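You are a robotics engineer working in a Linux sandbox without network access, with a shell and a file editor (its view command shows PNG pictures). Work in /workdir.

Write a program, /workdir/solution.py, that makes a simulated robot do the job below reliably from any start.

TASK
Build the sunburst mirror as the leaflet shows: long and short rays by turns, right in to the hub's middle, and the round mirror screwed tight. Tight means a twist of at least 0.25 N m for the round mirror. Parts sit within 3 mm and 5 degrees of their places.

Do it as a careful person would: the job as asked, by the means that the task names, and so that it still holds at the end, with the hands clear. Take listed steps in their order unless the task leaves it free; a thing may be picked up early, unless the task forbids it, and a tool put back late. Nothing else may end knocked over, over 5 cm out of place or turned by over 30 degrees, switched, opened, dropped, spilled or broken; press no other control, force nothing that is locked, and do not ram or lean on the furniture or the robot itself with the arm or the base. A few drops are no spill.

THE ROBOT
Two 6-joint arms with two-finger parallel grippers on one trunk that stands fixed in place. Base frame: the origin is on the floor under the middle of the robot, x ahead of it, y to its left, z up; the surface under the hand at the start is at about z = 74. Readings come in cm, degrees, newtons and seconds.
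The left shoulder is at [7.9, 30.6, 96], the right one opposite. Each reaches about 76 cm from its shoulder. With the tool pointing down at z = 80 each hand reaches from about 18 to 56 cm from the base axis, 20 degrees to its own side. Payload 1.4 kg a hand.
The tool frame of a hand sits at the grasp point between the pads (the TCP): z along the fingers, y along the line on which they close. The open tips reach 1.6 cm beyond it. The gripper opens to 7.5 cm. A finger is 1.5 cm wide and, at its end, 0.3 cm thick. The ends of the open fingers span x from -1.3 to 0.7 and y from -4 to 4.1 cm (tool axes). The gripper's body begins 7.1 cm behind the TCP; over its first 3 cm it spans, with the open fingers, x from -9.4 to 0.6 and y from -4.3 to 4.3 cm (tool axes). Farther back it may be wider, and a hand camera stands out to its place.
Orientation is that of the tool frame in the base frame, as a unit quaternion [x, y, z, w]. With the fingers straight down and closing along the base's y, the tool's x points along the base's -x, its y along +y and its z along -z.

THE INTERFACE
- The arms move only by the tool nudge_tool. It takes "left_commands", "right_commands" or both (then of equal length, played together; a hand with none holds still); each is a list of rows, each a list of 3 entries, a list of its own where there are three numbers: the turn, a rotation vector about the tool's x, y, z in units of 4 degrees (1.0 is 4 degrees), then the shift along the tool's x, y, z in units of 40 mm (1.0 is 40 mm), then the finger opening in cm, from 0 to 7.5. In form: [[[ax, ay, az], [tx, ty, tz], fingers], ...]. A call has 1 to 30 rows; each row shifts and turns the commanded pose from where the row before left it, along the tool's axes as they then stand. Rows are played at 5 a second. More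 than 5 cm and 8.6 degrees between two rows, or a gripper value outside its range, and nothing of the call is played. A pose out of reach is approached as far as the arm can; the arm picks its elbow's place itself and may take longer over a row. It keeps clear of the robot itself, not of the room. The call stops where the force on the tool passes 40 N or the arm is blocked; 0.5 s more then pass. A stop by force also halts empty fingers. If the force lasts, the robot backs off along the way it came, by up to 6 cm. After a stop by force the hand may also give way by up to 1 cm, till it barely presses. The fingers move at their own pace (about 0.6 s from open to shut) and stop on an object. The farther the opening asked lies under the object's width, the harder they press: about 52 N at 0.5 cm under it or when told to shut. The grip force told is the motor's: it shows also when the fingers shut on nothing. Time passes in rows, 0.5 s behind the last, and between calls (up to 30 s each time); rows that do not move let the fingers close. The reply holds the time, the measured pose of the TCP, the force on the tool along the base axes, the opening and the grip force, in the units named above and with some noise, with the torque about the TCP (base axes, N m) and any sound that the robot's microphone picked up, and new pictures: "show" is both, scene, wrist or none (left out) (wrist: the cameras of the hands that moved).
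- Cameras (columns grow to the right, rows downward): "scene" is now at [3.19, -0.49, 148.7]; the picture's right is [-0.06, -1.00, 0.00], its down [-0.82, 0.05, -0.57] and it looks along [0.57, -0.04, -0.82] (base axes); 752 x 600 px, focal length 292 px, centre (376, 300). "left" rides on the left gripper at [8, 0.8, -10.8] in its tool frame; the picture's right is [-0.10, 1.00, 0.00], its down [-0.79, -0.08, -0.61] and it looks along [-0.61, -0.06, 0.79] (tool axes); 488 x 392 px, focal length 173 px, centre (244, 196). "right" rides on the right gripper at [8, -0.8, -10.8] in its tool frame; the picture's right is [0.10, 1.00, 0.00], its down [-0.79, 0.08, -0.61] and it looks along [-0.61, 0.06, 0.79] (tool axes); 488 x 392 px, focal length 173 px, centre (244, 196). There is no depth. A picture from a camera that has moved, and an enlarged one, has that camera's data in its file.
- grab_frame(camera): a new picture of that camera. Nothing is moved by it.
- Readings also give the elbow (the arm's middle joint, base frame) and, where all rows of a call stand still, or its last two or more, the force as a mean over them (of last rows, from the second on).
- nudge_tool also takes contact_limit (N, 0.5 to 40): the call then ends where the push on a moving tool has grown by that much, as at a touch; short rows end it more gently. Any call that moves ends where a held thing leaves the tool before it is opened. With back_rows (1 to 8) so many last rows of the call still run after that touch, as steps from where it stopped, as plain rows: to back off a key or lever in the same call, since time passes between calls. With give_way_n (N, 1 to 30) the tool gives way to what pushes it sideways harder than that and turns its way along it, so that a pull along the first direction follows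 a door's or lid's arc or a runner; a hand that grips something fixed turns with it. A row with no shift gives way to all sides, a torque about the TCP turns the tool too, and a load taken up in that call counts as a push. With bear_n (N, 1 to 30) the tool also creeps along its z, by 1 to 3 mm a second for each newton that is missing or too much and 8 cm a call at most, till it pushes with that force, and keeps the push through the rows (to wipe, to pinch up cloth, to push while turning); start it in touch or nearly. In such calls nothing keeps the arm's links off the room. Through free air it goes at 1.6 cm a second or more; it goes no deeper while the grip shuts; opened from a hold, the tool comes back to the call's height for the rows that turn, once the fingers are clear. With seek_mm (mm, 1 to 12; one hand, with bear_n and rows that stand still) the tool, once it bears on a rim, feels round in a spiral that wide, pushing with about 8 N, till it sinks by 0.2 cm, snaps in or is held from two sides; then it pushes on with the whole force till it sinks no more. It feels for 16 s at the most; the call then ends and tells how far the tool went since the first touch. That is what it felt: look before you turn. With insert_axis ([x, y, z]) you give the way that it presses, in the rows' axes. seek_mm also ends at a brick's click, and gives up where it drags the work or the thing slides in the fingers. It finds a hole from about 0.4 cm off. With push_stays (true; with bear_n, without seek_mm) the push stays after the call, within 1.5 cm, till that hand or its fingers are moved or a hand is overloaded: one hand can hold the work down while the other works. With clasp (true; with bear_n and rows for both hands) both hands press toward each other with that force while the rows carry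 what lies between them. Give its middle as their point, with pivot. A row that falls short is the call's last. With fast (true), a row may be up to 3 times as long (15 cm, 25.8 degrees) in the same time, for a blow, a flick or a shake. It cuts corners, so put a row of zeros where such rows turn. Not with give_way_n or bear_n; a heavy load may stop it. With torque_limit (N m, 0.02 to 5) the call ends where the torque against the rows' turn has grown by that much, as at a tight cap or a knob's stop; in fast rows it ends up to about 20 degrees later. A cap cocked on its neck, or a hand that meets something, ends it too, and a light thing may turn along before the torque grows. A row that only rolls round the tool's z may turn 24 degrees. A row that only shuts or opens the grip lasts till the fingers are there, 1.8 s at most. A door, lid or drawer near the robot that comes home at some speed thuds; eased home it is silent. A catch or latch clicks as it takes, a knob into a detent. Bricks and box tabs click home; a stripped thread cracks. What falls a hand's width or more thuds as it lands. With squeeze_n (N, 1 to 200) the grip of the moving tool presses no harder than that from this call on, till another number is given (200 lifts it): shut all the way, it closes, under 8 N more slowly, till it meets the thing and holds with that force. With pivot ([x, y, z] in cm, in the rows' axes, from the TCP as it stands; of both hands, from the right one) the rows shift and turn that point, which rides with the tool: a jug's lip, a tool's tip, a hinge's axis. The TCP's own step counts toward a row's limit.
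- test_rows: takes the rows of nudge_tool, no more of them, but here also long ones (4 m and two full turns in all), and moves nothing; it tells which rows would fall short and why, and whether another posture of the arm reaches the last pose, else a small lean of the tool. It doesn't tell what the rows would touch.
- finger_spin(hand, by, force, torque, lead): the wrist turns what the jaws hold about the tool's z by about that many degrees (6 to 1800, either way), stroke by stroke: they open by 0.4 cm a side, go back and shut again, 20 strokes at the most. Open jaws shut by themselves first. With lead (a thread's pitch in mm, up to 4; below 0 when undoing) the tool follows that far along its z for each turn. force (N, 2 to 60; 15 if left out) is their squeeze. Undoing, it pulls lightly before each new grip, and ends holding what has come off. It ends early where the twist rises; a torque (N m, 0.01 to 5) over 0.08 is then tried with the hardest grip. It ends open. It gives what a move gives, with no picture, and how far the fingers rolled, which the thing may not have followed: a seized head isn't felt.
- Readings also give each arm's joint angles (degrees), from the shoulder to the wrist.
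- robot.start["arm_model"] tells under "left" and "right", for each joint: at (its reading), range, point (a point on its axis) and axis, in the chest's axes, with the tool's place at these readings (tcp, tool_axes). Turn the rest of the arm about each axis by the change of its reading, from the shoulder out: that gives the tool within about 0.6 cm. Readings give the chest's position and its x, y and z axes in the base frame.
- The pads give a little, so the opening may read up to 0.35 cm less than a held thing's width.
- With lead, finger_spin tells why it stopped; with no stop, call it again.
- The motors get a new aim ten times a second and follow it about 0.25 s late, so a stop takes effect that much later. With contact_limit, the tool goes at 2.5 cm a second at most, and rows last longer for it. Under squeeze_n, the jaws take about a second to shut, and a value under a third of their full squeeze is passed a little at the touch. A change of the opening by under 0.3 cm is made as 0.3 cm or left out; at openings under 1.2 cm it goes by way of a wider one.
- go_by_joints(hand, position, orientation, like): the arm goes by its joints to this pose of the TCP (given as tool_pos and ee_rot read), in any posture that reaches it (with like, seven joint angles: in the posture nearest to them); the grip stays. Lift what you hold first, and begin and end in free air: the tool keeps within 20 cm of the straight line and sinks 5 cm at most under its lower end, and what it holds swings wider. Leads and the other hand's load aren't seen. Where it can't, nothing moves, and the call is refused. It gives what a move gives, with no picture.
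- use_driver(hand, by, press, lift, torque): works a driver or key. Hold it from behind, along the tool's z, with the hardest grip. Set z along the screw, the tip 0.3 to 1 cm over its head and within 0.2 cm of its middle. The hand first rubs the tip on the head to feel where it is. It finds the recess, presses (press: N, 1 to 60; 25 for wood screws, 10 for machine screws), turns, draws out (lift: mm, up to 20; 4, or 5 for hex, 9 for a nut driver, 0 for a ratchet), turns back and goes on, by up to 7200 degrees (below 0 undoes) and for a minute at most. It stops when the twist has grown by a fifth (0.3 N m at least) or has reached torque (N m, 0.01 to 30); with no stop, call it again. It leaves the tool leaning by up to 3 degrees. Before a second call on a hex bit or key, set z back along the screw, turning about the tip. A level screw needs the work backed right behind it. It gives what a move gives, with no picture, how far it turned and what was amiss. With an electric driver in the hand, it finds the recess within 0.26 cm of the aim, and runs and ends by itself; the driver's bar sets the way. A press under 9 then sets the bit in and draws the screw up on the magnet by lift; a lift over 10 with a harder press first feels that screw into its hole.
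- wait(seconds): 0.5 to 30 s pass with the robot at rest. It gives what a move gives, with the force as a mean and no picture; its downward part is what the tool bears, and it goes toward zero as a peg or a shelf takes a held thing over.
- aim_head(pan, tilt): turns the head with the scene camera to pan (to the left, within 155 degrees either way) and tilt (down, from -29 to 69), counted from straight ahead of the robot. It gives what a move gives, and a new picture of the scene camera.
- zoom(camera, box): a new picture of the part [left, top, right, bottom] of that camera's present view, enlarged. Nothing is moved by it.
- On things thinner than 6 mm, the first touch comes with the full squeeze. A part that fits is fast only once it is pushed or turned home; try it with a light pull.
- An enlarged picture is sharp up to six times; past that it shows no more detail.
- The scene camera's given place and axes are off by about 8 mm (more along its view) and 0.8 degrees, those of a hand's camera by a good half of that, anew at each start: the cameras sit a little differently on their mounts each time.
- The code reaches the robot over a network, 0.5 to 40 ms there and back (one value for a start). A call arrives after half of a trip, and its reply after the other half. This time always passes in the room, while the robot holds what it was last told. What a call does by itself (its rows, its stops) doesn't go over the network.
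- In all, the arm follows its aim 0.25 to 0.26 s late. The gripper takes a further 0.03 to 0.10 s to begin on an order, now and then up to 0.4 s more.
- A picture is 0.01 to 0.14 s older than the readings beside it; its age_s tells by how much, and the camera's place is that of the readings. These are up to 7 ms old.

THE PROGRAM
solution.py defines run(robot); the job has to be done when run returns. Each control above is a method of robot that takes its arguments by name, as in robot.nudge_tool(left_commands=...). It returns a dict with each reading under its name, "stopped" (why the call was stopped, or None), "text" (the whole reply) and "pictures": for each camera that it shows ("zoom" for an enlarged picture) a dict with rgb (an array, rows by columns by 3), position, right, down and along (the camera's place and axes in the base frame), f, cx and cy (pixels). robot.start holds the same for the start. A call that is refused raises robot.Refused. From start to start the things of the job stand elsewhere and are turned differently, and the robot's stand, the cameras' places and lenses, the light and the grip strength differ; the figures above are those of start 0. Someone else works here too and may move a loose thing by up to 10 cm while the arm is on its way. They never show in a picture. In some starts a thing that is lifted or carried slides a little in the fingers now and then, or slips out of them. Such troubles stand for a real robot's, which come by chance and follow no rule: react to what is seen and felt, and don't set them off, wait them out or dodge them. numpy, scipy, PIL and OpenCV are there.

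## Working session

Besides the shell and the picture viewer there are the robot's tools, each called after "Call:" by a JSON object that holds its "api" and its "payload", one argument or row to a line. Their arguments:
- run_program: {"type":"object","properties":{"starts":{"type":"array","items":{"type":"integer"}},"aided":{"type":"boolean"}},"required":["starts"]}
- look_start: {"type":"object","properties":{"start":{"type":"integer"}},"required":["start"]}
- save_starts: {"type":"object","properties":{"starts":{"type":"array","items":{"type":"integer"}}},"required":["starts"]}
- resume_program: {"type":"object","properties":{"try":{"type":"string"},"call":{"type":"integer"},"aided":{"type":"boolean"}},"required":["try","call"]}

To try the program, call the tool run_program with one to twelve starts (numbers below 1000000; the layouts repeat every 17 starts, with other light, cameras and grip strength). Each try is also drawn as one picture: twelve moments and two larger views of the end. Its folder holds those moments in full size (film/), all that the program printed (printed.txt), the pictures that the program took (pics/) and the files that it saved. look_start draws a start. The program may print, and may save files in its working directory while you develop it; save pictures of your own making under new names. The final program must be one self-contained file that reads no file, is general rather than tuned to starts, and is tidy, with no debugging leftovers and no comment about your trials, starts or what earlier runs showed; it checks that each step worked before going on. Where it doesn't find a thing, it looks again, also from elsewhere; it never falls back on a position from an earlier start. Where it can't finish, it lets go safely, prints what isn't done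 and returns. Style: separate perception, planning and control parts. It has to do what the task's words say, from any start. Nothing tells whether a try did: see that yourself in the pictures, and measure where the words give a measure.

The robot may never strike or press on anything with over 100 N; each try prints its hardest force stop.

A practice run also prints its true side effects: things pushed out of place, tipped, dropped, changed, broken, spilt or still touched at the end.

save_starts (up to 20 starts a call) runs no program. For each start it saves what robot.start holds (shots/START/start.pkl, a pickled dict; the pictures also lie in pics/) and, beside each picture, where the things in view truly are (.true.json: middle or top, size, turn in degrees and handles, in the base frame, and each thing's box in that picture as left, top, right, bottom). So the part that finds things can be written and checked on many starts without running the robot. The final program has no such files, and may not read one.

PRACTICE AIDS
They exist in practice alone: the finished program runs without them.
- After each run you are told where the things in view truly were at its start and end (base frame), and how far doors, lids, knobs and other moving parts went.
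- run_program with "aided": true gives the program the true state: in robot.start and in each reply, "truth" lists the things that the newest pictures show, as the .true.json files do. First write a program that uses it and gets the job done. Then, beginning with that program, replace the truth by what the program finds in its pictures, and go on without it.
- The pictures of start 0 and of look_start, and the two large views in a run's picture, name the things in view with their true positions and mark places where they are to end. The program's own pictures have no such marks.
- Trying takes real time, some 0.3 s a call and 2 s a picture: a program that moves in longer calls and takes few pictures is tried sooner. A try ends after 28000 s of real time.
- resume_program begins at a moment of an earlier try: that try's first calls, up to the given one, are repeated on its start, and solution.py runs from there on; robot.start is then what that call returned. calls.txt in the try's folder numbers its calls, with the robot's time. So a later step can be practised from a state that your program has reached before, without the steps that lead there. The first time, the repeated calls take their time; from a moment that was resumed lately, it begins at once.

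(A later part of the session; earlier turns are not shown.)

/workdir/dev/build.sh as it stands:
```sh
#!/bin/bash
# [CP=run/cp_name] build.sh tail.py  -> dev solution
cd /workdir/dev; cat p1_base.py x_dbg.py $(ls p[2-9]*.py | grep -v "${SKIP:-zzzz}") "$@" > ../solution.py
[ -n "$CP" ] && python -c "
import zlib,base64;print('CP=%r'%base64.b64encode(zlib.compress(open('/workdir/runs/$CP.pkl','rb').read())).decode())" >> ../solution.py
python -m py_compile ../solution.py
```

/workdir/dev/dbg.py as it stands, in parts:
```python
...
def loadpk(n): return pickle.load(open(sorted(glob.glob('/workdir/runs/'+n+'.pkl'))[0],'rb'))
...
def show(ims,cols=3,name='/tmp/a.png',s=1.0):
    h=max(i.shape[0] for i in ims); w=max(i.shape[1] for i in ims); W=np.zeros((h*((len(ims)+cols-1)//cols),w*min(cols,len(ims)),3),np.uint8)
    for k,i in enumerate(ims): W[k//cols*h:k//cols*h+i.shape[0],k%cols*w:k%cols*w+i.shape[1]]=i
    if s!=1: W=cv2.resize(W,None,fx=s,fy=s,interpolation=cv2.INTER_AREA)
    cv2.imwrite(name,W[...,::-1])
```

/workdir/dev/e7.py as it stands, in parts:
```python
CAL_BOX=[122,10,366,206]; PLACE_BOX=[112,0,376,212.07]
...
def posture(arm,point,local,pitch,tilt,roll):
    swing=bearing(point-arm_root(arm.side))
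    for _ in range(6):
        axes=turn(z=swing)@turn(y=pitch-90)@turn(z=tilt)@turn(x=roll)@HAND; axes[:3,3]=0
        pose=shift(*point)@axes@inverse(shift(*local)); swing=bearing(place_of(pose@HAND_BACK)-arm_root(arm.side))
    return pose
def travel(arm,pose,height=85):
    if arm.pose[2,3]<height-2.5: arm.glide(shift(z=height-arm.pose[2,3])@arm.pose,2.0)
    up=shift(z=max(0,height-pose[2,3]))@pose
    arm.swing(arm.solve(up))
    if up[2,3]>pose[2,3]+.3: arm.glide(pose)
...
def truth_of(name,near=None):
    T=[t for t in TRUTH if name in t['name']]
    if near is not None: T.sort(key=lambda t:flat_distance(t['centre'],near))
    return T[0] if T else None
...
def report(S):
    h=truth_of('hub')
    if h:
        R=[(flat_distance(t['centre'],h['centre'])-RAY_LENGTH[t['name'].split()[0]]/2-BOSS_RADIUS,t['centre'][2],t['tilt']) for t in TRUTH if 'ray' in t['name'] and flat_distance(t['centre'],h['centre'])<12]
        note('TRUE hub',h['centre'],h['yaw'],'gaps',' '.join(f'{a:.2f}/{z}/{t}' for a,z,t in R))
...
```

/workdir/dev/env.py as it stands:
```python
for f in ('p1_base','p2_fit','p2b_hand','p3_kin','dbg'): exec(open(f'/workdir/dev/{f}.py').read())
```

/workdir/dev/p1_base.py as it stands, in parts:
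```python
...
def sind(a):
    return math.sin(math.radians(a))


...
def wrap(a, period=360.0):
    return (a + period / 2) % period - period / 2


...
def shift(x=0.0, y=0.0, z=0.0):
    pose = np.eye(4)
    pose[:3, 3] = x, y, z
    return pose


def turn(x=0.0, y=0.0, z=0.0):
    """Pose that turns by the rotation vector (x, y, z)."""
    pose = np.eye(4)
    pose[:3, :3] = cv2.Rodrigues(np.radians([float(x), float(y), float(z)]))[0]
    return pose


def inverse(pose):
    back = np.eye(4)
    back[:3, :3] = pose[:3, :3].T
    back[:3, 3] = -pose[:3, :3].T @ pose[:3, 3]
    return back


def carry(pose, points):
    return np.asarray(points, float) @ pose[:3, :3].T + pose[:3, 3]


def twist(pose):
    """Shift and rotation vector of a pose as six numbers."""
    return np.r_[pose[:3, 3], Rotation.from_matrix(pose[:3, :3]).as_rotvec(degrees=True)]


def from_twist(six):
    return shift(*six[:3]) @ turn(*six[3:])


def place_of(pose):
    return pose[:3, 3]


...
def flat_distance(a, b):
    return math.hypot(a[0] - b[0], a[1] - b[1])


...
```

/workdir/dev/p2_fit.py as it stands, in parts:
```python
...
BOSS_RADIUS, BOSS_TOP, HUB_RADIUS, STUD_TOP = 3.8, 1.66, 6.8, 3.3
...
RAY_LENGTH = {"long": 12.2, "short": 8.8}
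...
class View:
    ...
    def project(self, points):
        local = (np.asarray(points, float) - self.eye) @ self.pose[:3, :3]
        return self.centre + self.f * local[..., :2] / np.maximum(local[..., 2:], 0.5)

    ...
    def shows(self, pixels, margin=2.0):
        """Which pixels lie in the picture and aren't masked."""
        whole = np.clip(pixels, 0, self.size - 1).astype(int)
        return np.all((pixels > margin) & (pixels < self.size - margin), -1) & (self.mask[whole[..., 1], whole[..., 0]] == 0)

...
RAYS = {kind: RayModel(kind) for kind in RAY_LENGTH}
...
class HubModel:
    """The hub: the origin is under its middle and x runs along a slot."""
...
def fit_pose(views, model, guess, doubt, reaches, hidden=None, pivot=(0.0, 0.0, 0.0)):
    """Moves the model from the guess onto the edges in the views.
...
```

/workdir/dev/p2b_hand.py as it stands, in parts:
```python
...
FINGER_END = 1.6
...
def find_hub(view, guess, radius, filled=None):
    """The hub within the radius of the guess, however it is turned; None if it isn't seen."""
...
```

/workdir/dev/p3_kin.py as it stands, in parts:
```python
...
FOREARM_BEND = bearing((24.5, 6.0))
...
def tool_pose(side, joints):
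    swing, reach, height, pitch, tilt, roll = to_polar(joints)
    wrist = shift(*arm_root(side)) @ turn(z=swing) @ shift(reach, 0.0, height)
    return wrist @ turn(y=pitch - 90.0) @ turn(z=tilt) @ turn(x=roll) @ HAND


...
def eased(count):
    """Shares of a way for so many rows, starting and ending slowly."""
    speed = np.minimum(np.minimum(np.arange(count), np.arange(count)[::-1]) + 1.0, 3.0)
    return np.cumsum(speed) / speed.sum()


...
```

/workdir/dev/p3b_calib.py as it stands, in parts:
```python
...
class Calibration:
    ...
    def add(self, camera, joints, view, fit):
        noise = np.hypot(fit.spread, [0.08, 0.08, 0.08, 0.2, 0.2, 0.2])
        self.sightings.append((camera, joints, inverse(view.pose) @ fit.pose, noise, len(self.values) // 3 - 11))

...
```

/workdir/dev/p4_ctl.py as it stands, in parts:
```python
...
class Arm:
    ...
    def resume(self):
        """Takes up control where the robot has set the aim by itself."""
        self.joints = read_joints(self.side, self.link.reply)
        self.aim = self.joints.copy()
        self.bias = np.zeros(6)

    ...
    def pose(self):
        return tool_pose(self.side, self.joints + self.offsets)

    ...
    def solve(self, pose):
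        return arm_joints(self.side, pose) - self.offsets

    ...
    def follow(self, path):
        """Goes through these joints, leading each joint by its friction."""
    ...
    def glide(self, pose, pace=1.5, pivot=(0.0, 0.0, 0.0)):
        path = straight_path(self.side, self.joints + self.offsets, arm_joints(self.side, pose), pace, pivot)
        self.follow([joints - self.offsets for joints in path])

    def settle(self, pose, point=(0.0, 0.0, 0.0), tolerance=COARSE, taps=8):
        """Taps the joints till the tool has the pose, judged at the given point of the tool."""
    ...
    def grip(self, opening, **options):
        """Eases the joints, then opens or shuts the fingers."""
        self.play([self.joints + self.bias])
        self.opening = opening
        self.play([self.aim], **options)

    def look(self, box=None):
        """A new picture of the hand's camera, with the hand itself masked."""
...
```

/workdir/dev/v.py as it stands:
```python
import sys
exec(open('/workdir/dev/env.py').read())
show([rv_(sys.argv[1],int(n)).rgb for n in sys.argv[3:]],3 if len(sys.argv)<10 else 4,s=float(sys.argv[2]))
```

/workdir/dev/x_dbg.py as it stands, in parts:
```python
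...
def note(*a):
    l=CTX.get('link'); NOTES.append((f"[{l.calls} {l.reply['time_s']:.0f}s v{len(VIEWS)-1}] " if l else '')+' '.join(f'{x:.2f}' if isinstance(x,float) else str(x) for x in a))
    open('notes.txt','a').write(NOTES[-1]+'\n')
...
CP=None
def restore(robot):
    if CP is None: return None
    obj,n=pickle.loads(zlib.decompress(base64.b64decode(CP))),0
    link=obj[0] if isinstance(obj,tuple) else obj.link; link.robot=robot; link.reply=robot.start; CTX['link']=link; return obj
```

View /tmp/a.png

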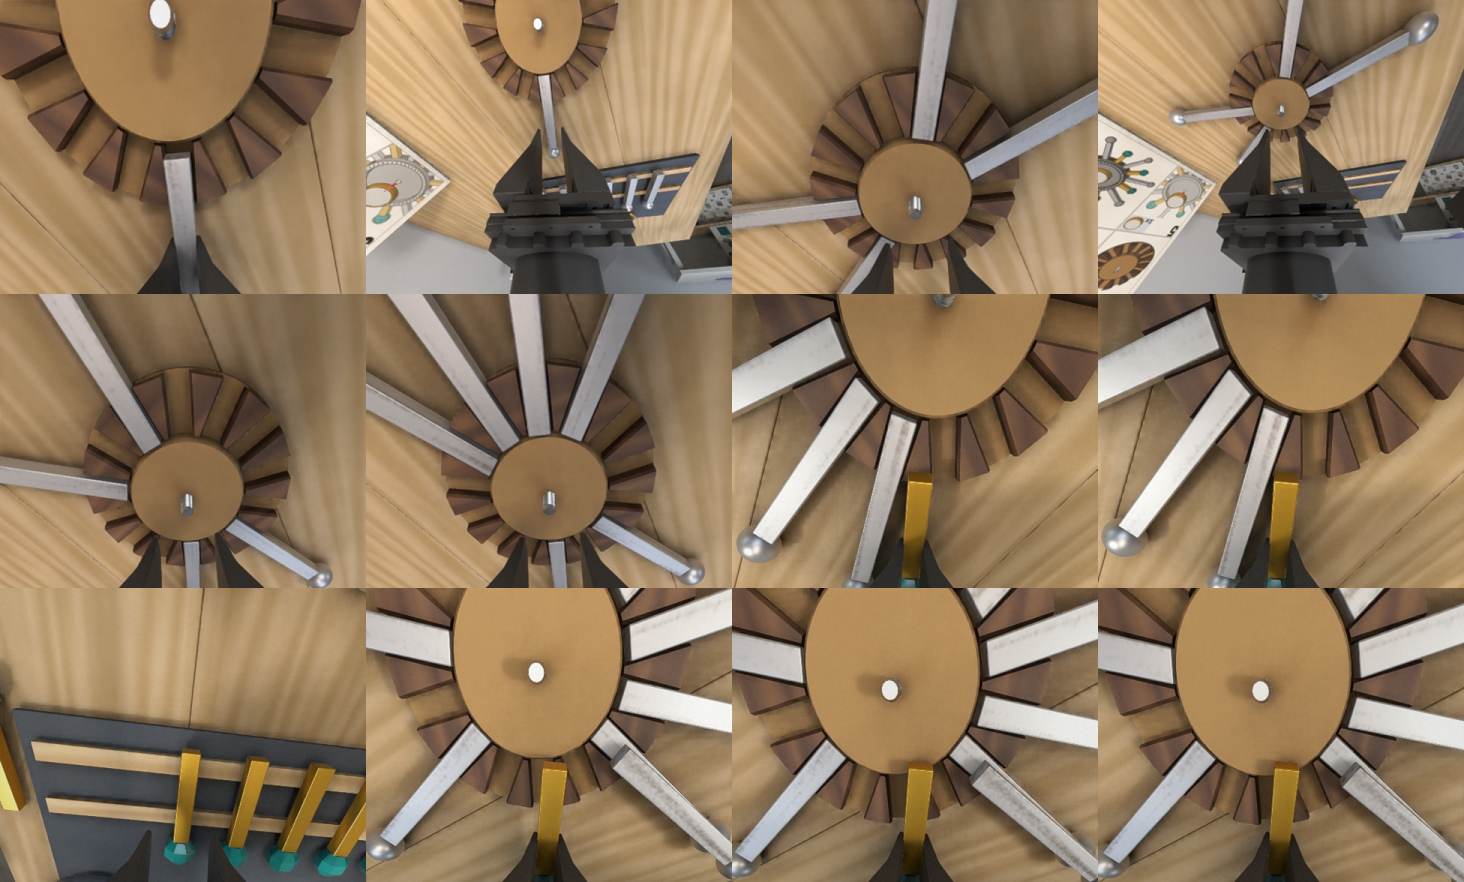

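```bash
cd /workdir/dev; cat > e8.py <<'EOF'
def run(robot):
    link,cal,A,S,rack=restore(robot); arm=A['left']; arm.resume(); arm.opening=2.2; hub=shift(41,-5.1,74)@turn(z=135)
    for lift,spin,deep in((.4,110,1.0),(.4,-110,1.0),(.2,110,1.2),(.7,-110,1.2),(.4,110,1.2),(.4,-150,1.2)):
        stud=np.array([.1,0,FINGER_END-deep]); top=carry(hub,[0,0,STUD_TOP]); a=posture(arm,top,stud,165,0,spin/2)
        arm.grip(3.0); travel(arm,shift(z=3.5)@a); v=arm.look(CAL_BOX); f=fit_pose([v],HubModel(),hub,[.5,.5,.2,.6,.6,4],[.5,.4,.3,.2,.1,.06,.06]); y0=truth_of('hub')['yaw']
        a=shift(*place_of(f.pose)-place_of(hub))@a; c=place_of(f.pose); arm.glide(a,1.0); arm.settle(a,stud); arm.grip(0.0); g=arm.pose
        b=shift(*c)@shift(z=lift)@turn(z=spin)@shift(*-c)@a; up=shift(z=lift)@a
        arm.glide(up,.5); z1=arm.pose[2,3]-g[2,3]
        arm.follow([arm.solve(shift(*c)@turn(z=spin*t)@shift(*-c)@up) for t in eased(20)]); e=place_of(arm.pose)-place_of(b); r=twist(inverse(b)@arm.pose)[3:]
        arm.look(CAL_BOX); report(S); arm.glide(shift(z=g[2,3]-arm.pose[2,3])@arm.pose,.5)
        arm.grip(3.0); arm.glide(shift(z=4)@arm.pose); arm.look(); t=truth_of('hub'); note('lift',lift,z1,'spin',spin,'got',wrap(t['yaw']-y0),e,r,f.support); report(S); hub=shift(*t['centre'][:2],74)@turn(z=t['yaw'])
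EOF
sed '/^def first/,$d' e7.py > e7lib.py; CP=013_start0/cp_hub ./build.sh e7lib.py e8.py; sed -n 380,383p ../runs/014_start0/calls.txt | cut -c1-100
```

```text
380 513.7 s nudge_tool
381 513.7 s grab_frame
382 514.6 s nudge_tool
383 515.5 s nudge_tool
```

Call:
{"api": "resume_program", "payload": {
  "try": "014_start0",
  "call": 381,
  "aided": true
}}

```text
start 0: the program ran to its end; ended at 676 s after 130 calls; force stops 0; side effects: none; picture: runs/015_start0/film.png
truly, at the start (base frame, cm): slotted hub middle [42.0, -12.9, 75.6], turned 119.0 degrees; long ray middle [28.3, 27.4, 76.0], turned 77.0 degrees; short ray middle [23.0, -28.4, 75.0], turned 88.0 degrees; long ray middle [32.6, 26.4, 76.0], turned 77.0 degrees; short ray middle [31.6, -31.4, 76.0], turned -90.0 degrees; long ray middle [36.8, 25.4, 76.0], turned 77.0 degrees; short ray middle [36.0, -31.4, 76.0], turned -90.0 degrees; long ray middle [41.0, 24.4, 76.0], turned 77.0 degrees; short ray middle [40.3, -31.4, 76.0], turned -90.0 degrees; long ray middle [45.3, 23.5, 76.0], turned 77.0 degrees; short ray middle [44.7, -31.4, 76.0], turned -90.0 degrees; long ray middle [49.5, 22.5, 76.0], turned 77.0 degrees; short ray middle [49.0, -31.4, 76.0], turned -90.0 degrees; long ray middle [53.7, 21.5, 76.0], turned 77.0 degrees; short ray middle [53.4, -31.4, 76.0], turned -90.0 degrees; pearl rimmed plate middle [28.7, -45.8, 75.5], turned 2.0 degrees
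truly, at the end (base frame, cm): slotted hub middle [38.7, -2.9, 75.6], turned -167.0 degrees; long ray middle [30.8, 3.0, 75.4], turned 145.0 degrees; short ray middle [23.0, -28.4, 75.0], turned 88.0 degrees; long ray middle [43.7, -18.2, 74.9], turned -114.0 degrees; short ray middle [31.6, -31.4, 76.0], turned -90.0 degrees; long ray middle [38.8, 7.8, 75.2], turned 89.0 degrees; short ray middle [36.0, -31.4, 76.0], turned -90.0 degrees; long ray middle [29.8, -11.9, 74.9], turned 173.0 degrees; short ray middle [40.3, -31.4, 76.0], turned -90.0 degrees; long ray middle [46.8, -9.4, 75.2], turned -40.0 degrees; short ray middle [44.7, -31.4, 76.0], turned -90.0 degrees; long ray middle [34.3, -13.7, 75.8], turned -119.0 degrees; short ray middle [49.0, -31.4, 76.0], turned -90.0 degrees; long ray middle [53.7, 21.5, 76.0], turned 77.0 degrees; short ray middle [53.4, -31.4, 76.0], turned -90.0 degrees; pearl rimmed plate middle [28.7, -45.8, 75.5], turned 2.0 degrees
```

```bash
cd /workdir; cut -c1-170 runs/015_start0/notes.txt
```

```text
[73 536s v1] TRUE hub [40.1, -4.9, 76.5] -129.00 gaps 0.20/75.7/10 0.16/75.5/7 0.46/76.2/13 0.22/75.3/2 0.30/75.7/9 0.22/75.4/5
[78 540s v2] lift 0.40 0.28 spin 110 got 96.00 [-1.04  0.    0.46] [2.5  0.46 0.22] 0.71
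[78 540s v2] TRUE hub [40.9, -5.4, 75.6] -129.00 gaps 0.80/75.2/0 0.21/75.2/0 1.22/75.2/0 0.18/75.5/42 0.10/75.2/0 0.14/75.2/0
[97 564s v4] TRUE hub [40.1, -4.4, 76.6] 126.00 gaps 0.80/75.6/9 0.46/76.1/13 1.60/75.3/4 0.36/76.5/63 0.34/75.9/12 0.57/76.3/13
[102 569s v5] lift 0.40 0.43 spin -110 got -105.00 [-0.56  0.81  0.87] [-1.8  -1.21  0.5 ] 0.69
[102 569s v5] TRUE hub [40.0, -4.4, 75.6] 126.00 gaps 0.82/75.2/0 0.17/75.2/0 1.69/75.2/0 0.18/75.6/80 0.05/75.2/0 0.17/75.2/0
[117 588s v7] TRUE hub [39.7, -4.8, 76.8] -136.00 gaps 0.72/75.8/13 0.12/75.6/10 2.05/76.2/14 0.26/75.9/13 0.12/75.5/7
[122 593s v8] lift 0.20 -0.02 spin 110 got 100.00 [-0.01 -0.56  0.99] [ 1.82 -0.59 -0.04] 0.67
[122 593s v8] TRUE hub [39.7, -4.5, 75.6] -134.00 gaps 0.67/75.2/0 0.06/75.2/0 1.98/75.2/0 -0.06/75.2/0 0.17/75.2/0
[137 612s v10] TRUE hub [40.1, -4.5, 76.7] 133.00 gaps 0.46/75.6/11 0.50/76.3/14 1.47/75.3/4 0.30/76.1/13 0.87/76.9/8
[142 617s v11] lift 0.70 0.83 spin -110 got -92.00 [ 0.65 -0.18  0.55] [-1.97 -0.44  0.17] 0.77
[142 617s v11] TRUE hub [39.8, -4.6, 75.6] 134.00 gaps 0.40/75.2/0 0.75/75.8/10 1.70/75.2/0 -0.01/75.2/0 0.92/76.0/7
[156 636s v13] TRUE hub [38.5, -4.4, 76.8] -166.00 gaps 0.55/76.2/16 1.59/74.9/90 0.16/75.5/9 0.30/75.8/9
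[161 640s v14] lift 0.40 0.43 spin 110 got 60.00 [-0.81 -0.12  0.8 ] [1.09 1.32 0.98] 0.78
[161 640s v14] TRUE hub [38.5, -4.2, 75.6] -166.00 gaps 0.42/75.4/27 1.72/74.9/90 0.18/75.2/0 0.49/75.8/9
[182 671s v16] TRUE hub [38.7, -3.2, 75.6] -167.00 gaps 0.10/75.4/45 1.10/75.2/0 0.34/75.2/0 1.48/75.8/9
[187 676s v17] lift 0.40 -0.97 spin -150 got -1.00 [-0.53  0.25 -0.59] [-1.68 -0.15  0.82] 0.70
[187 676s v17] TRUE hub [38.7, -2.9, 75.6] -167.00 gaps -0.04/75.4/52 0.80/75.2/0 0.49/75.2/0 1.76/75.8/9
```

```bash
cd /workdir/dev
cat > t14.py <<'EOF'
exec(open('env.py').read())
for k in('s','st0','st1','st2'): print(k,sorted({t['name'] for t in loadpk('009_start18/'+k)['truth']}))
names=set()
for n in range(125):
    for t in loadpk(f'014_start0/v{n:03d}')['truth']:
        if t['name'] not in names: names.add(t['name']); print(n,t)
show([loadpk('009_start18/'+k)['rgb'] for k in('s','st0','st1','st2')],2)
import json
for i in range(17):
    T=json.load(open(f'../shots/{i}/pics/000_scene.true.json'))['things']; o=[]
    for kind,b in(('long',30),('short',-30)):
        R=[t for t in T if kind in t['name'] and 'board' not in t['name']]; rack=[t for t in R if t['tilt']==0 and t['centre'][2]==76]
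        o.append(f"{kind[0]}{len(R)} max{max(flat_distance(t['centre'],(6,b)) for t in rack):.0f} yaw{rack[0]['yaw']:.0f}"+''.join(f" [{t['centre'][0]:.0f},{t['centre'][1]:.0f},{t['centre'][2]},y{t['yaw']:.0f},t{t['tilt']}]" for t in R if t not in rack))
    print(i,[t['centre'][:2] for t in T if 'hub' in t['name']],*o)
EOF
python t14.py
```

```text
s ['long ray', 'pearl rimmed plate', 'short ray', 'slotted hub']
st0 ['long ray', 'pearl rimmed plate', 'short ray', 'slotted hub']
st1 ['long ray', 'pearl rimmed plate', 'short ray', 'slotted hub']
st2 ['long ray', 'pearl rimmed plate', 'short ray', 'slotted hub']
0 {'name': 'slotted hub', 'centre': [40.2, -5.8, 75.6], 'size': [13.6, 13.6, 3.3], 'yaw': 119.0, 'tilt': 0, 'foot_top_z': [74.0, 77.3]}
0 {'name': 'long ray', 'centre': [28.3, 27.4, 76.0], 'size': [12.2, 2.4, 2.4], 'yaw': 77.0, 'tilt': 0, 'foot_top_z': [74.8, 77.2]}
0 {'name': 'short ray', 'centre': [23.0, -28.4, 75.0], 'size': [8.8, 2.4, 2.4], 'yaw': 88.0, 'tilt': 175, 'foot_top_z': [73.4, 76.5]}
0 {'name': 'pearl rimmed plate', 'centre': [28.7, -45.8, 75.5], 'size': [13.2, 13.2, 1.4], 'yaw': 2.0, 'tilt': 0, 'foot_top_z': [74.8, 76.2]}
0 [[42.0, -12.9]] l7 max48 yaw77 s7 max47 yaw-90 [23,-28,75.0,y88,t175]
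1 [[39.7, 8.7]] l7 max43 yaw86 [54,35,75.9,y-90,t4] s7 max47 yaw-92 [31,-16,75.8,y96,t10]
2 [[32.3, -6.3]] l7 max37 yaw95 [21,29,75.8,y-85,t4] [54,26,74.9,y87,t3] s7 max37 yaw-92 [60,-29,75.0,y48,t5]
3 [[43.9, 10.4]] l7 max49 yaw92 s7 max49 yaw-90 [30,4,75.0,y-84,t5] [48,-6,75.0,y110,t5]
4 [[41.5, 10.7]] l7 max38 yaw90 [58,41,74.9,y-116,t3] s7 max42 yaw-90 [58,-22,75.0,y151,t5]
5 [[46.2, -5.6]] l7 max43 yaw87 [63,26,74.9,y-30,t3] s7 max48 yaw-90 [27,-17,75.0,y-10,t5] [51,-37,75.8,y102,t5]
6 [[47.0, 5.2]] l7 max48 yaw90 s7 max45 yaw-90 [46,-28,75.8,y58,t5] [71,-20,75.0,y-91,t5]
7 [[46.7, -1.4]] l7 max48 yaw107 s7 max43 yaw-90 [25,-28,75.7,y113,t46] [32,-27,76.0,y-95,t1] [68,-34,75.0,y100,t5]
8 [[49.0, 0.9]] l7 max53 yaw90 [30,28,75.8,y114,t16] s7 max53 yaw-87 [37,-16,75.0,y20,t5] [52,-16,75.0,y102,t5]
9 [[57.5, 9.9]] l7 max58 yaw72 s7 max55 yaw-90 [43,-5,75.0,y-140,t5] [60,-27,75.8,y-14,t5]
10 [[34.6, 9.5]] l7 max43 yaw94 s7 max44 yaw-89 [21,-6,75.0,y31,t5]
11 [[30.2, 5.9]] l7 max43 yaw87 s7 max45 yaw-91
12 [[37.8, -3.8]] l7 max48 yaw98 s7 max43 yaw-90 [24,-28,75.5,y-58,t46] [61,-23,75.0,y-176,t5]
13 [[47.8, 5.0]] l7 max58 yaw89 s7 max59 yaw-89 [34,-16,75.0,y-111,t175] [60,-32,75.8,y135,t5]
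14 [[51.2, 13.1]] l7 max54 yaw-83 s7 max50 yaw-91 [34,-1,75.0,y-160,t5] [69,-14,75.0,y-79,t5]
15 [[36.0, 3.5]] l7 max38 yaw90 [20,32,75.6,y110,t5] [58,35,74.9,y-66,t3] s7 max38 yaw-90 [63,-29,75.0,y42,t5]
16 [[39.6, 12.4]] l7 max43 yaw90 [65,38,74.9,y-129,t3] s7 max49 yaw-90 [27,-12,76.0,y107,t13] [33,-6,75.0,y69,t5]
```

View /tmp/a.png

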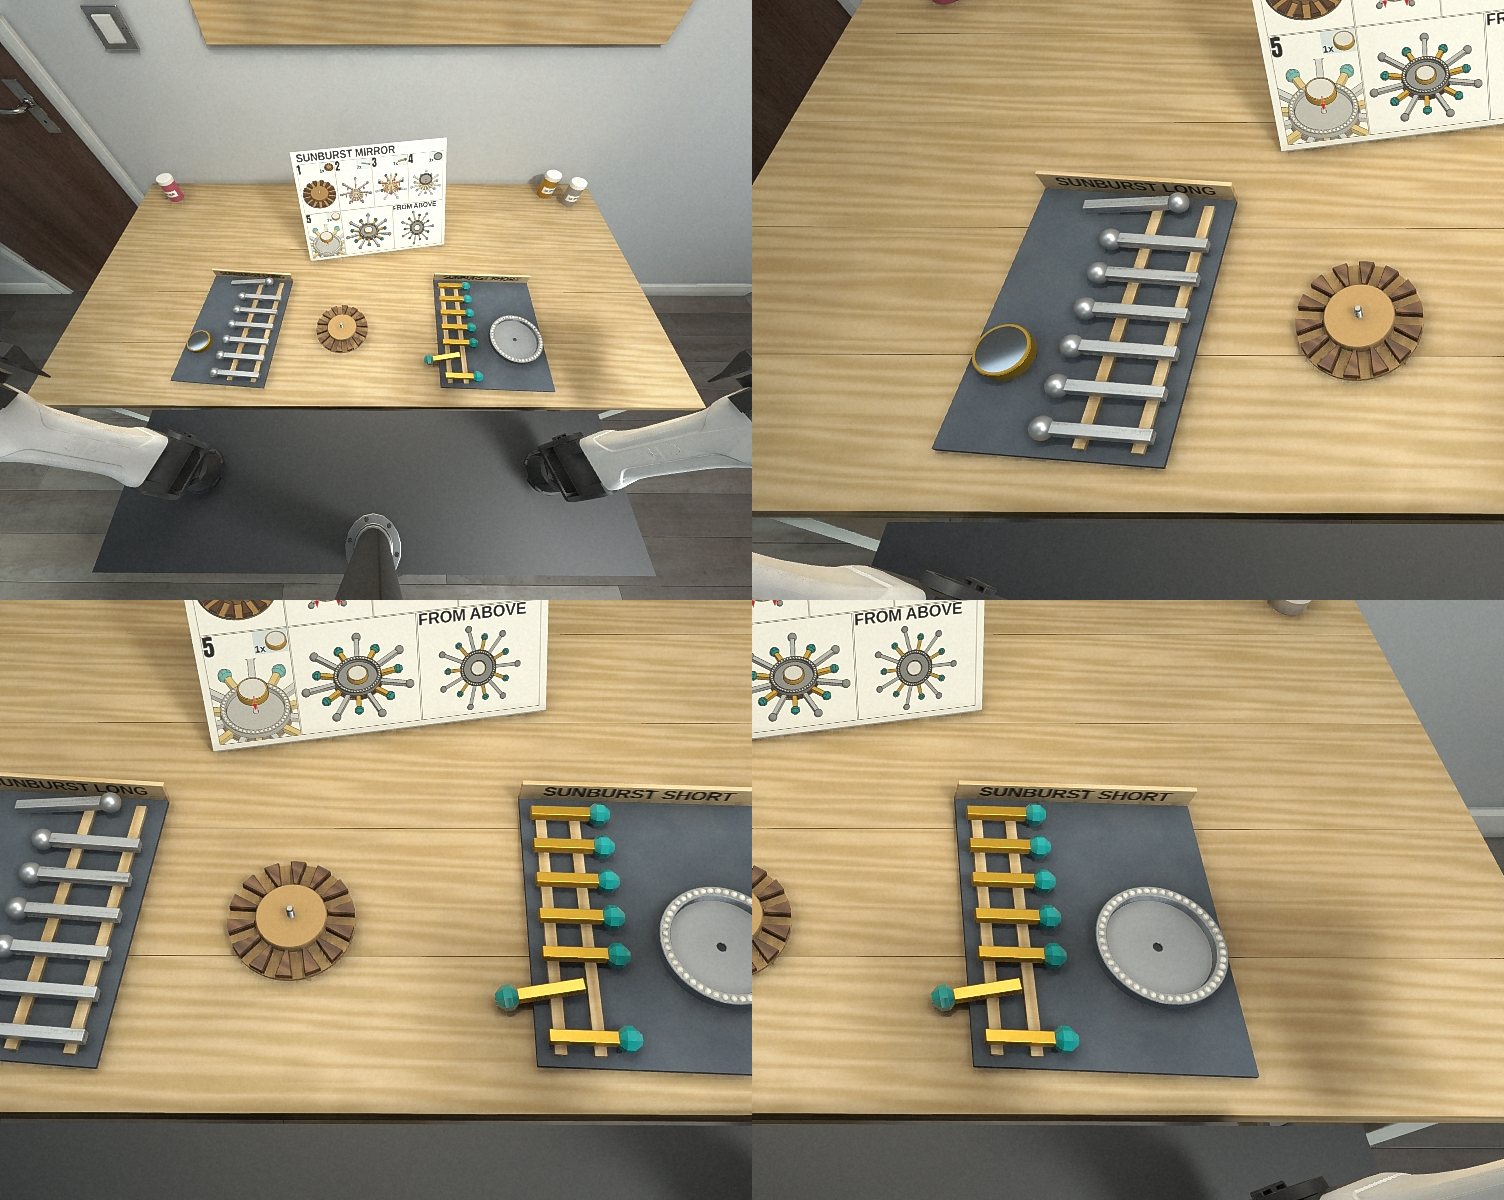

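```bash
cd /workdir/dev; cat > t15.py <<'EOF'
exec(open('env.py').read())
import json
def feat(c): c=np.asarray(c,float)+4; return np.stack([np.log(c[...,0]/c[...,1]),np.log(c[...,2]/c[...,1]),np.log(c.mean(-1))],-1)
def woodref(rgb):
    F=feat(cv2.resize(rgb,None,fx=.25,fy=.25,interpolation=cv2.INTER_AREA)).reshape(-1,3); m=(F[:,0]-F[:,1]>.25)&(F[:,0]-F[:,1]<1.1)&(F[:,2]>4.3)&(F[:,1]<-.15); return np.median(F[m],0),m.mean()
for i in range(17):
    d=pickle.load(open(f'../shots/{i}/start.pkl','rb')); print(i,*[woodref(d['pictures'][c]['rgb'])[0] for c in('scene','left','right')])
for s in(17,18,19,27): print(s,*[woodref(loadpk(f'009_start{s}/'+k)['rgb'])[0] for k in('s','st0','st1','st2','s_hub')])
ims=[]
for r,k in(('009_start17','st0'),('009_start19','st2'),('009_start27','st1')):
    rgb=loadpk(r+'/'+k)['rgb']; F=feat(cv2.GaussianBlur(rgb,(0,0),.8))-woodref(rgb)[0]; ims+=[rgb,np.dstack([np.clip(128+F[...,1]*200,0,255)]*3).astype(np.uint8)]
show(ims[0::2]+ims[1::2],3,s=.66)
EOF
python t15.py
```

```text
0 [ 0.17 -0.31  5.01] [ 0.15 -0.24  5.03] [ 0.18 -0.31  5.05]
1 [ 0.14 -0.26  5.  ] [ 0.15 -0.28  4.99] [ 0.13 -0.27  4.97]
2 [ 0.14 -0.29  4.96] [ 0.19 -0.32  4.83] [ 0.14 -0.29  4.95]
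3 [ 0.18 -0.29  5.02] [ 0.1  -0.25  4.99] [ 0.19 -0.3   5.16]
4 [ 0.17 -0.29  4.94] [ 0.16 -0.31  5.17] [ 0.2  -0.33  4.97]
5 [ 0.16 -0.3   4.86] [ 0.17 -0.3   5.05] [ 0.18 -0.29  5.07]
6 [ 0.17 -0.29  4.95] [ 0.17 -0.3   4.85] [ 0.19 -0.29  5.23]
7 [ 0.11 -0.27  5.07] [ 0.18 -0.28  4.99] [ 0.17 -0.3   5.22]
8 [ 0.16 -0.29  5.03] [ 0.15 -0.28  4.97] [ 0.18 -0.29  5.11]
9 [ 0.2  -0.33  5.  ] [ 0.15 -0.28  5.07] [ 0.17 -0.3   5.11]
10 [ 0.19 -0.33  4.97] [ 0.18 -0.33  5.17] [ 0.22 -0.35  5.11]
11 [ 0.24 -0.34  4.93] [ 0.17 -0.27  4.94] [ 0.22 -0.32  4.97]
12 [ 0.21 -0.33  5.02] [ 0.22 -0.37  4.95] [ 0.25 -0.38  4.91]
13 [ 0.2  -0.32  4.92] [ 0.2  -0.32  4.87] [ 0.21 -0.31  4.99]
14 [ 0.22 -0.28  5.  ] [ 0.2  -0.28  4.62] [ 0.19 -0.29  4.99]
15 [ 0.1  -0.27  5.01] [ 0.13 -0.28  4.87] [ 0.14 -0.27  5.18]
16 [ 0.18 -0.31  5.07] [ 0.17 -0.3   5.24] [ 0.15 -0.29  5.09]
17 [ 0.18 -0.32  5.08] [ 0.18 -0.32  5.03] [ 0.19 -0.33  5.04] [ 0.19 -0.34  5.05] [ 0.2  -0.35  5.02]
18 [ 0.14 -0.32  5.13] [ 0.14 -0.33  5.08] [ 0.15 -0.33  5.13] [ 0.15 -0.32  5.13] [ 0.15 -0.32  5.15]
19 [ 0.15 -0.3   5.33] [ 0.16 -0.3   5.27] [ 0.17 -0.32  5.3 ] [ 0.17 -0.31  5.32] [ 0.19 -0.32  5.29]
27 [ 0.15 -0.29  5.08] [ 0.15 -0.29  5.01] [ 0.16 -0.3   5.06] [ 0.16 -0.29  5.06] [ 0.16 -0.29  5.11]
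```

View /tmp/a.png

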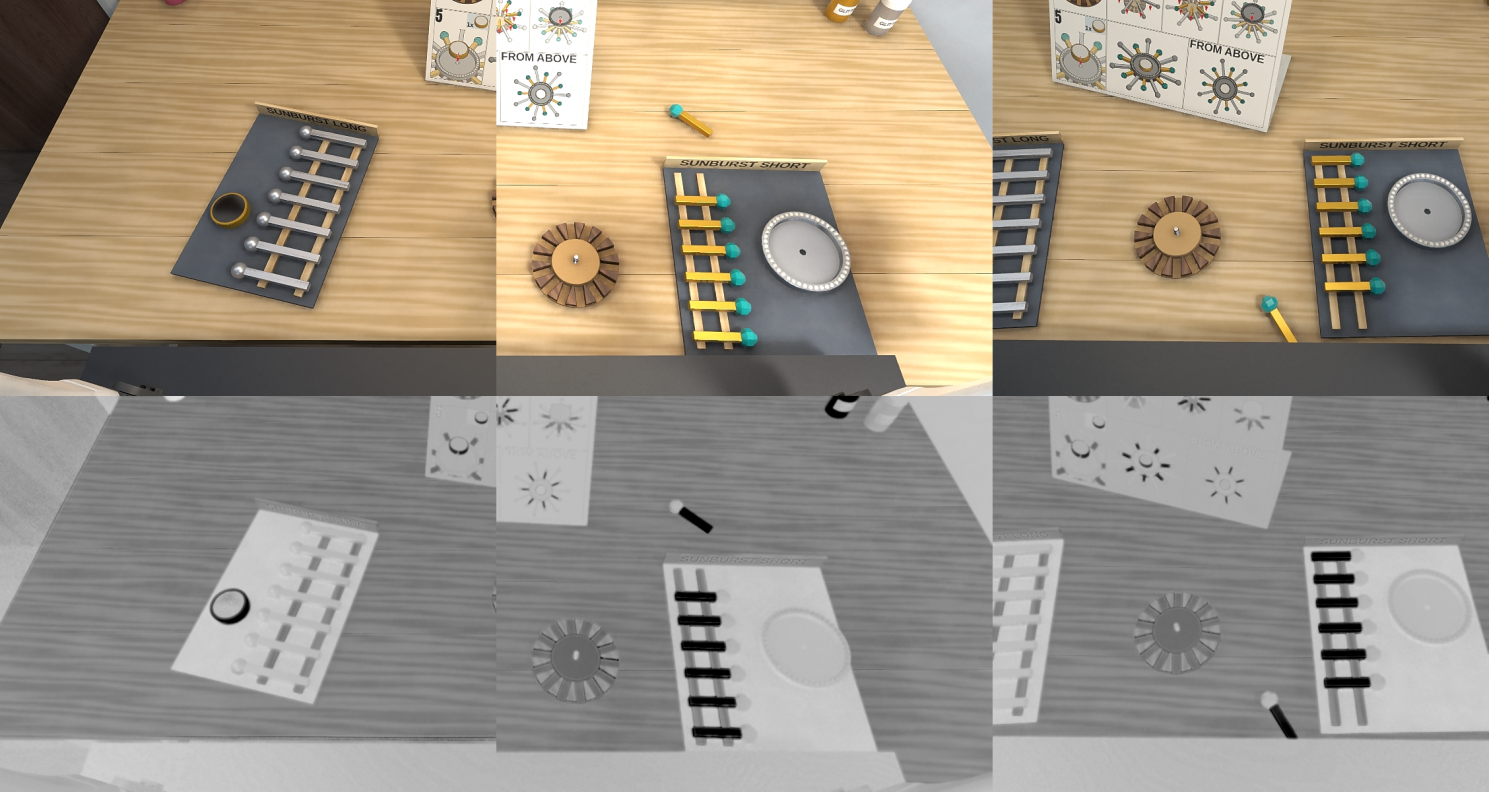

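```bash
cd /workdir/dev; cat > t16.py <<'EOF'
exec(open('env.py').read())
D=[]
def tray(t):
    L=RAY_LENGTH[t['name'].split()[0]]; return shift(*t['centre'])@turn(z=t['yaw'])@shift(-L/2)
for run,rng in(('013_start0',range(0,56)),('014_start0',range(0,60))):
    for n in rng:
        v=rv_(run,n); r=v.rec
        if r['side']!='left': continue
        cam=inverse(v.pose)
        for t in r['truth']:
            if 'hub' in t['name'] and t['centre'][2]==75.6 and r['w']>.9 and v.f>200:
                H=shift(*t['centre'][:2],74)@turn(z=t['yaw']); u=v.project(place_of(H))
                if not(-50<u[1]<350 and 50<u[0]<440): continue
                f=find_hub(v,H,1.5)
                if f: D.append(('hub',r['q'],cam@f.pose,H,f.spread))
            if 'long' in t['name'] and t['tilt']==0 and t['centre'][2]==76 and abs(r['w']-3.6)<.2:
                R=tray(t); u=v.project(carry(R,[[0,0,0],[11,0,0]]))
                if v.shows(u,15).all() and abs(u[0,0]-244)<130:
                    f=fit_pose([v],RAYS['long'],shift(z=-.5)@R,[.7,.7,1,1,.5,3],[.7,.5,.4,.3,.2,.1,.06,.06],None,(5,0,0))
                    if f.support>.85: D.append(('ray',r['q'],cam@f.pose,R,f.spread)); print(n,twist(inverse(R)@f.pose),round(f.support,2),f.spread)
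pickle.dump(D,open('/tmp/d16.pkl','wb')); print(len(D))
EOF
python t16.py | tail -14; cat > t17.py <<'EOF'
exec(open('env.py').read())
from scipy.optimize import least_squares
D=pickle.load(open('/tmp/d16.pkl','rb')); M=from_twist([7.984,0.785,-10.771,-28.465,-31.383,91.751])
def grav(q):
    a2,a3,a4=q[1],q[1]+q[2]-FOREARM_BEND,q[1]+q[2]+q[3]; T=tool_pose('left',np.r_[0,q[1:]]); H=carry(T,[-3,0,-10])[0]-8
    e=26.4*sind(a2); j=e+25.2*sind(a3); w=j+7.4*sind(a4)
    return np.array([0,1.2*e/2+(e+j)/2+.8*w+.8*H,(j-e)/2+.8*(w-e)+.8*(H-e),.8*(w-j)+.8*(H-j),0,0])/10
def res(z,mode,raw=False,use=('hub','ray')):
    R=[]
    for k,q,seen,T,sp in D:
        if k not in use: continue
        C=tool_pose('left',q+z[:6]+('g' in mode)*z[18:24]*grav(q))@M@from_twist(z[6:12])
        if 'b' in mode: C=shift(6,30,96)@from_twist(z[12:18])@shift(-6,-30,-96)@C
        s=seen.copy()
        if 's' in mode and k=='ray': s[:3,3]*=1+z[24]/100
        if 'f' in mode: s[:3,3]*=1+z[25]/100
        e=twist(inverse(T)@C@s); R.append(e if raw else e/np.hypot(sp,[.08,.08,.05,.2,.2,.4]))
    return np.array(R) if raw else np.r_[np.ravel(R),z[:6]/2,z[6:12]/.35,z[12:18]/.7,z[18:24]/.5,z[24:]/3]
K=np.array([d[0] for d in D])
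for mode in('','b','g','s','f','gs','bgsf'):
    r=least_squares(res,np.zeros(26),args=(mode,),loss='soft_l1'); E=res(r.x,mode,1)
    print(mode,round(r.cost),'hub',E[K=='hub'].std(0),'ray',E[K=='ray'].mean(0)[:3],'\n    ',r.x[:6],r.x[6:12],r.x[12:18]*('b' in mode),r.x[19:22],r.x[24:])
EOF
python t17.py
```

```text
41 [-0.24  0.02 -0.59  0.22 -0.41 -0.6 ] 0.99 [0.02 0.01 0.07 0.8  0.42 0.1 ]
55 [-0.15  0.03 -0.58  0.11 -0.38 -0.41] 0.99 [0.02 0.01 0.07 0.78 0.42 0.1 ]
14 [-0.17  0.08 -0.56  0.3  -0.4  -0.37] 0.97 [0.02 0.01 0.07 0.8  0.41 0.11]
19 [-0.15  0.03 -0.6   0.23 -0.43 -0.4 ] 0.97 [0.02 0.01 0.07 0.8  0.42 0.1 ]
40 [-0.24  0.02 -0.59  0.14 -0.4  -0.38] 0.97 [0.02 0.01 0.07 0.79 0.42 0.1 ]
49 [-0.31 -0.05 -0.58 -0.05 -0.34 -0.53] 0.98 [0.02 0.01 0.07 0.81 0.41 0.1 ]
66
 314 hub [0.17 0.15 0.07 0.48 0.37 0.3 ] ray [-0.21  0.44 -0.4 ] 
     [ 0.81  0.01  2.75 -2.82 -2.01 -2.71] [-0.15  0.94 -0.31 -0.25 -0.67 -0.4 ] [0. 0. 0. 0. 0. 0.] [0. 0. 0.] [0. 0.]
b 87 hub [0.06 0.07 0.05 0.19 0.23 0.28] ray [ 0.03  0.01 -0.1 ] 
     [ 0.41  1.41 -0.16 -1.08 -2.39 -2.87] [-0.03  0.6   0.04 -0.12 -0.53 -0.46] [-0.42  0.53 -0.1   0.2  -1.05  0.05] [0. 0. 0.] [0. 0.]
g 220 hub [0.11 0.11 0.12 0.28 0.27 0.33] ray [-0.18  0.2  -0.12] 
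     [ 0.63 -4.86  1.7  -2.07 -1.71 -2.83] [-0.14  0.36  0.43 -0.23 -0.57 -0.37] [-0.  0.  0.  0.  0.  0.] [0.29 0.26 0.14] [0. 0.]
s 295 hub [0.17 0.14 0.08 0.46 0.35 0.3 ] ray [-0.29  0.48 -0.02] 
     [ 0.8  -0.24  2.76 -2.62 -2.   -2.73] [-0.16  0.81 -0.15 -0.23 -0.66 -0.39] [0. 0. 0. 0. 0. 0.] [0. 0. 0.] [-2.7  0. ]
f 311 hub [0.17 0.14 0.07 0.48 0.36 0.3 ] ray [-0.23  0.43 -0.42] 
     [ 0.81 -0.03  2.67 -2.7  -2.   -2.72] [-0.15  0.8  -0.11 -0.22 -0.68 -0.4 ] [0. 0. 0. 0. 0. 0.] [0. 0. 0.] [ 0.   -1.09]
gs 218 hub [0.11 0.11 0.11 0.29 0.26 0.33] ray [-0.21  0.23 -0.03] 
     [ 0.65 -4.44  1.47 -2.01 -1.74 -2.82] [-0.14  0.32  0.48 -0.22 -0.57 -0.37] [-0. -0. -0.  0. -0. -0.] [0.25 0.31 0.13] [-0.99  0.  ]
bgsf 79 hub [0.06 0.07 0.05 0.18 0.21 0.29] ray [-0.01  0.01 -0.  ] 
     [ 0.42  1.68 -0.63 -1.04 -2.34 -2.86] [-0.04  0.41  0.28 -0.16 -0.53 -0.44] [-0.43  0.55  0.06  0.04 -1.06  0.05] [-0.02  0.09  0.22] [-1.14 -0.35]
```

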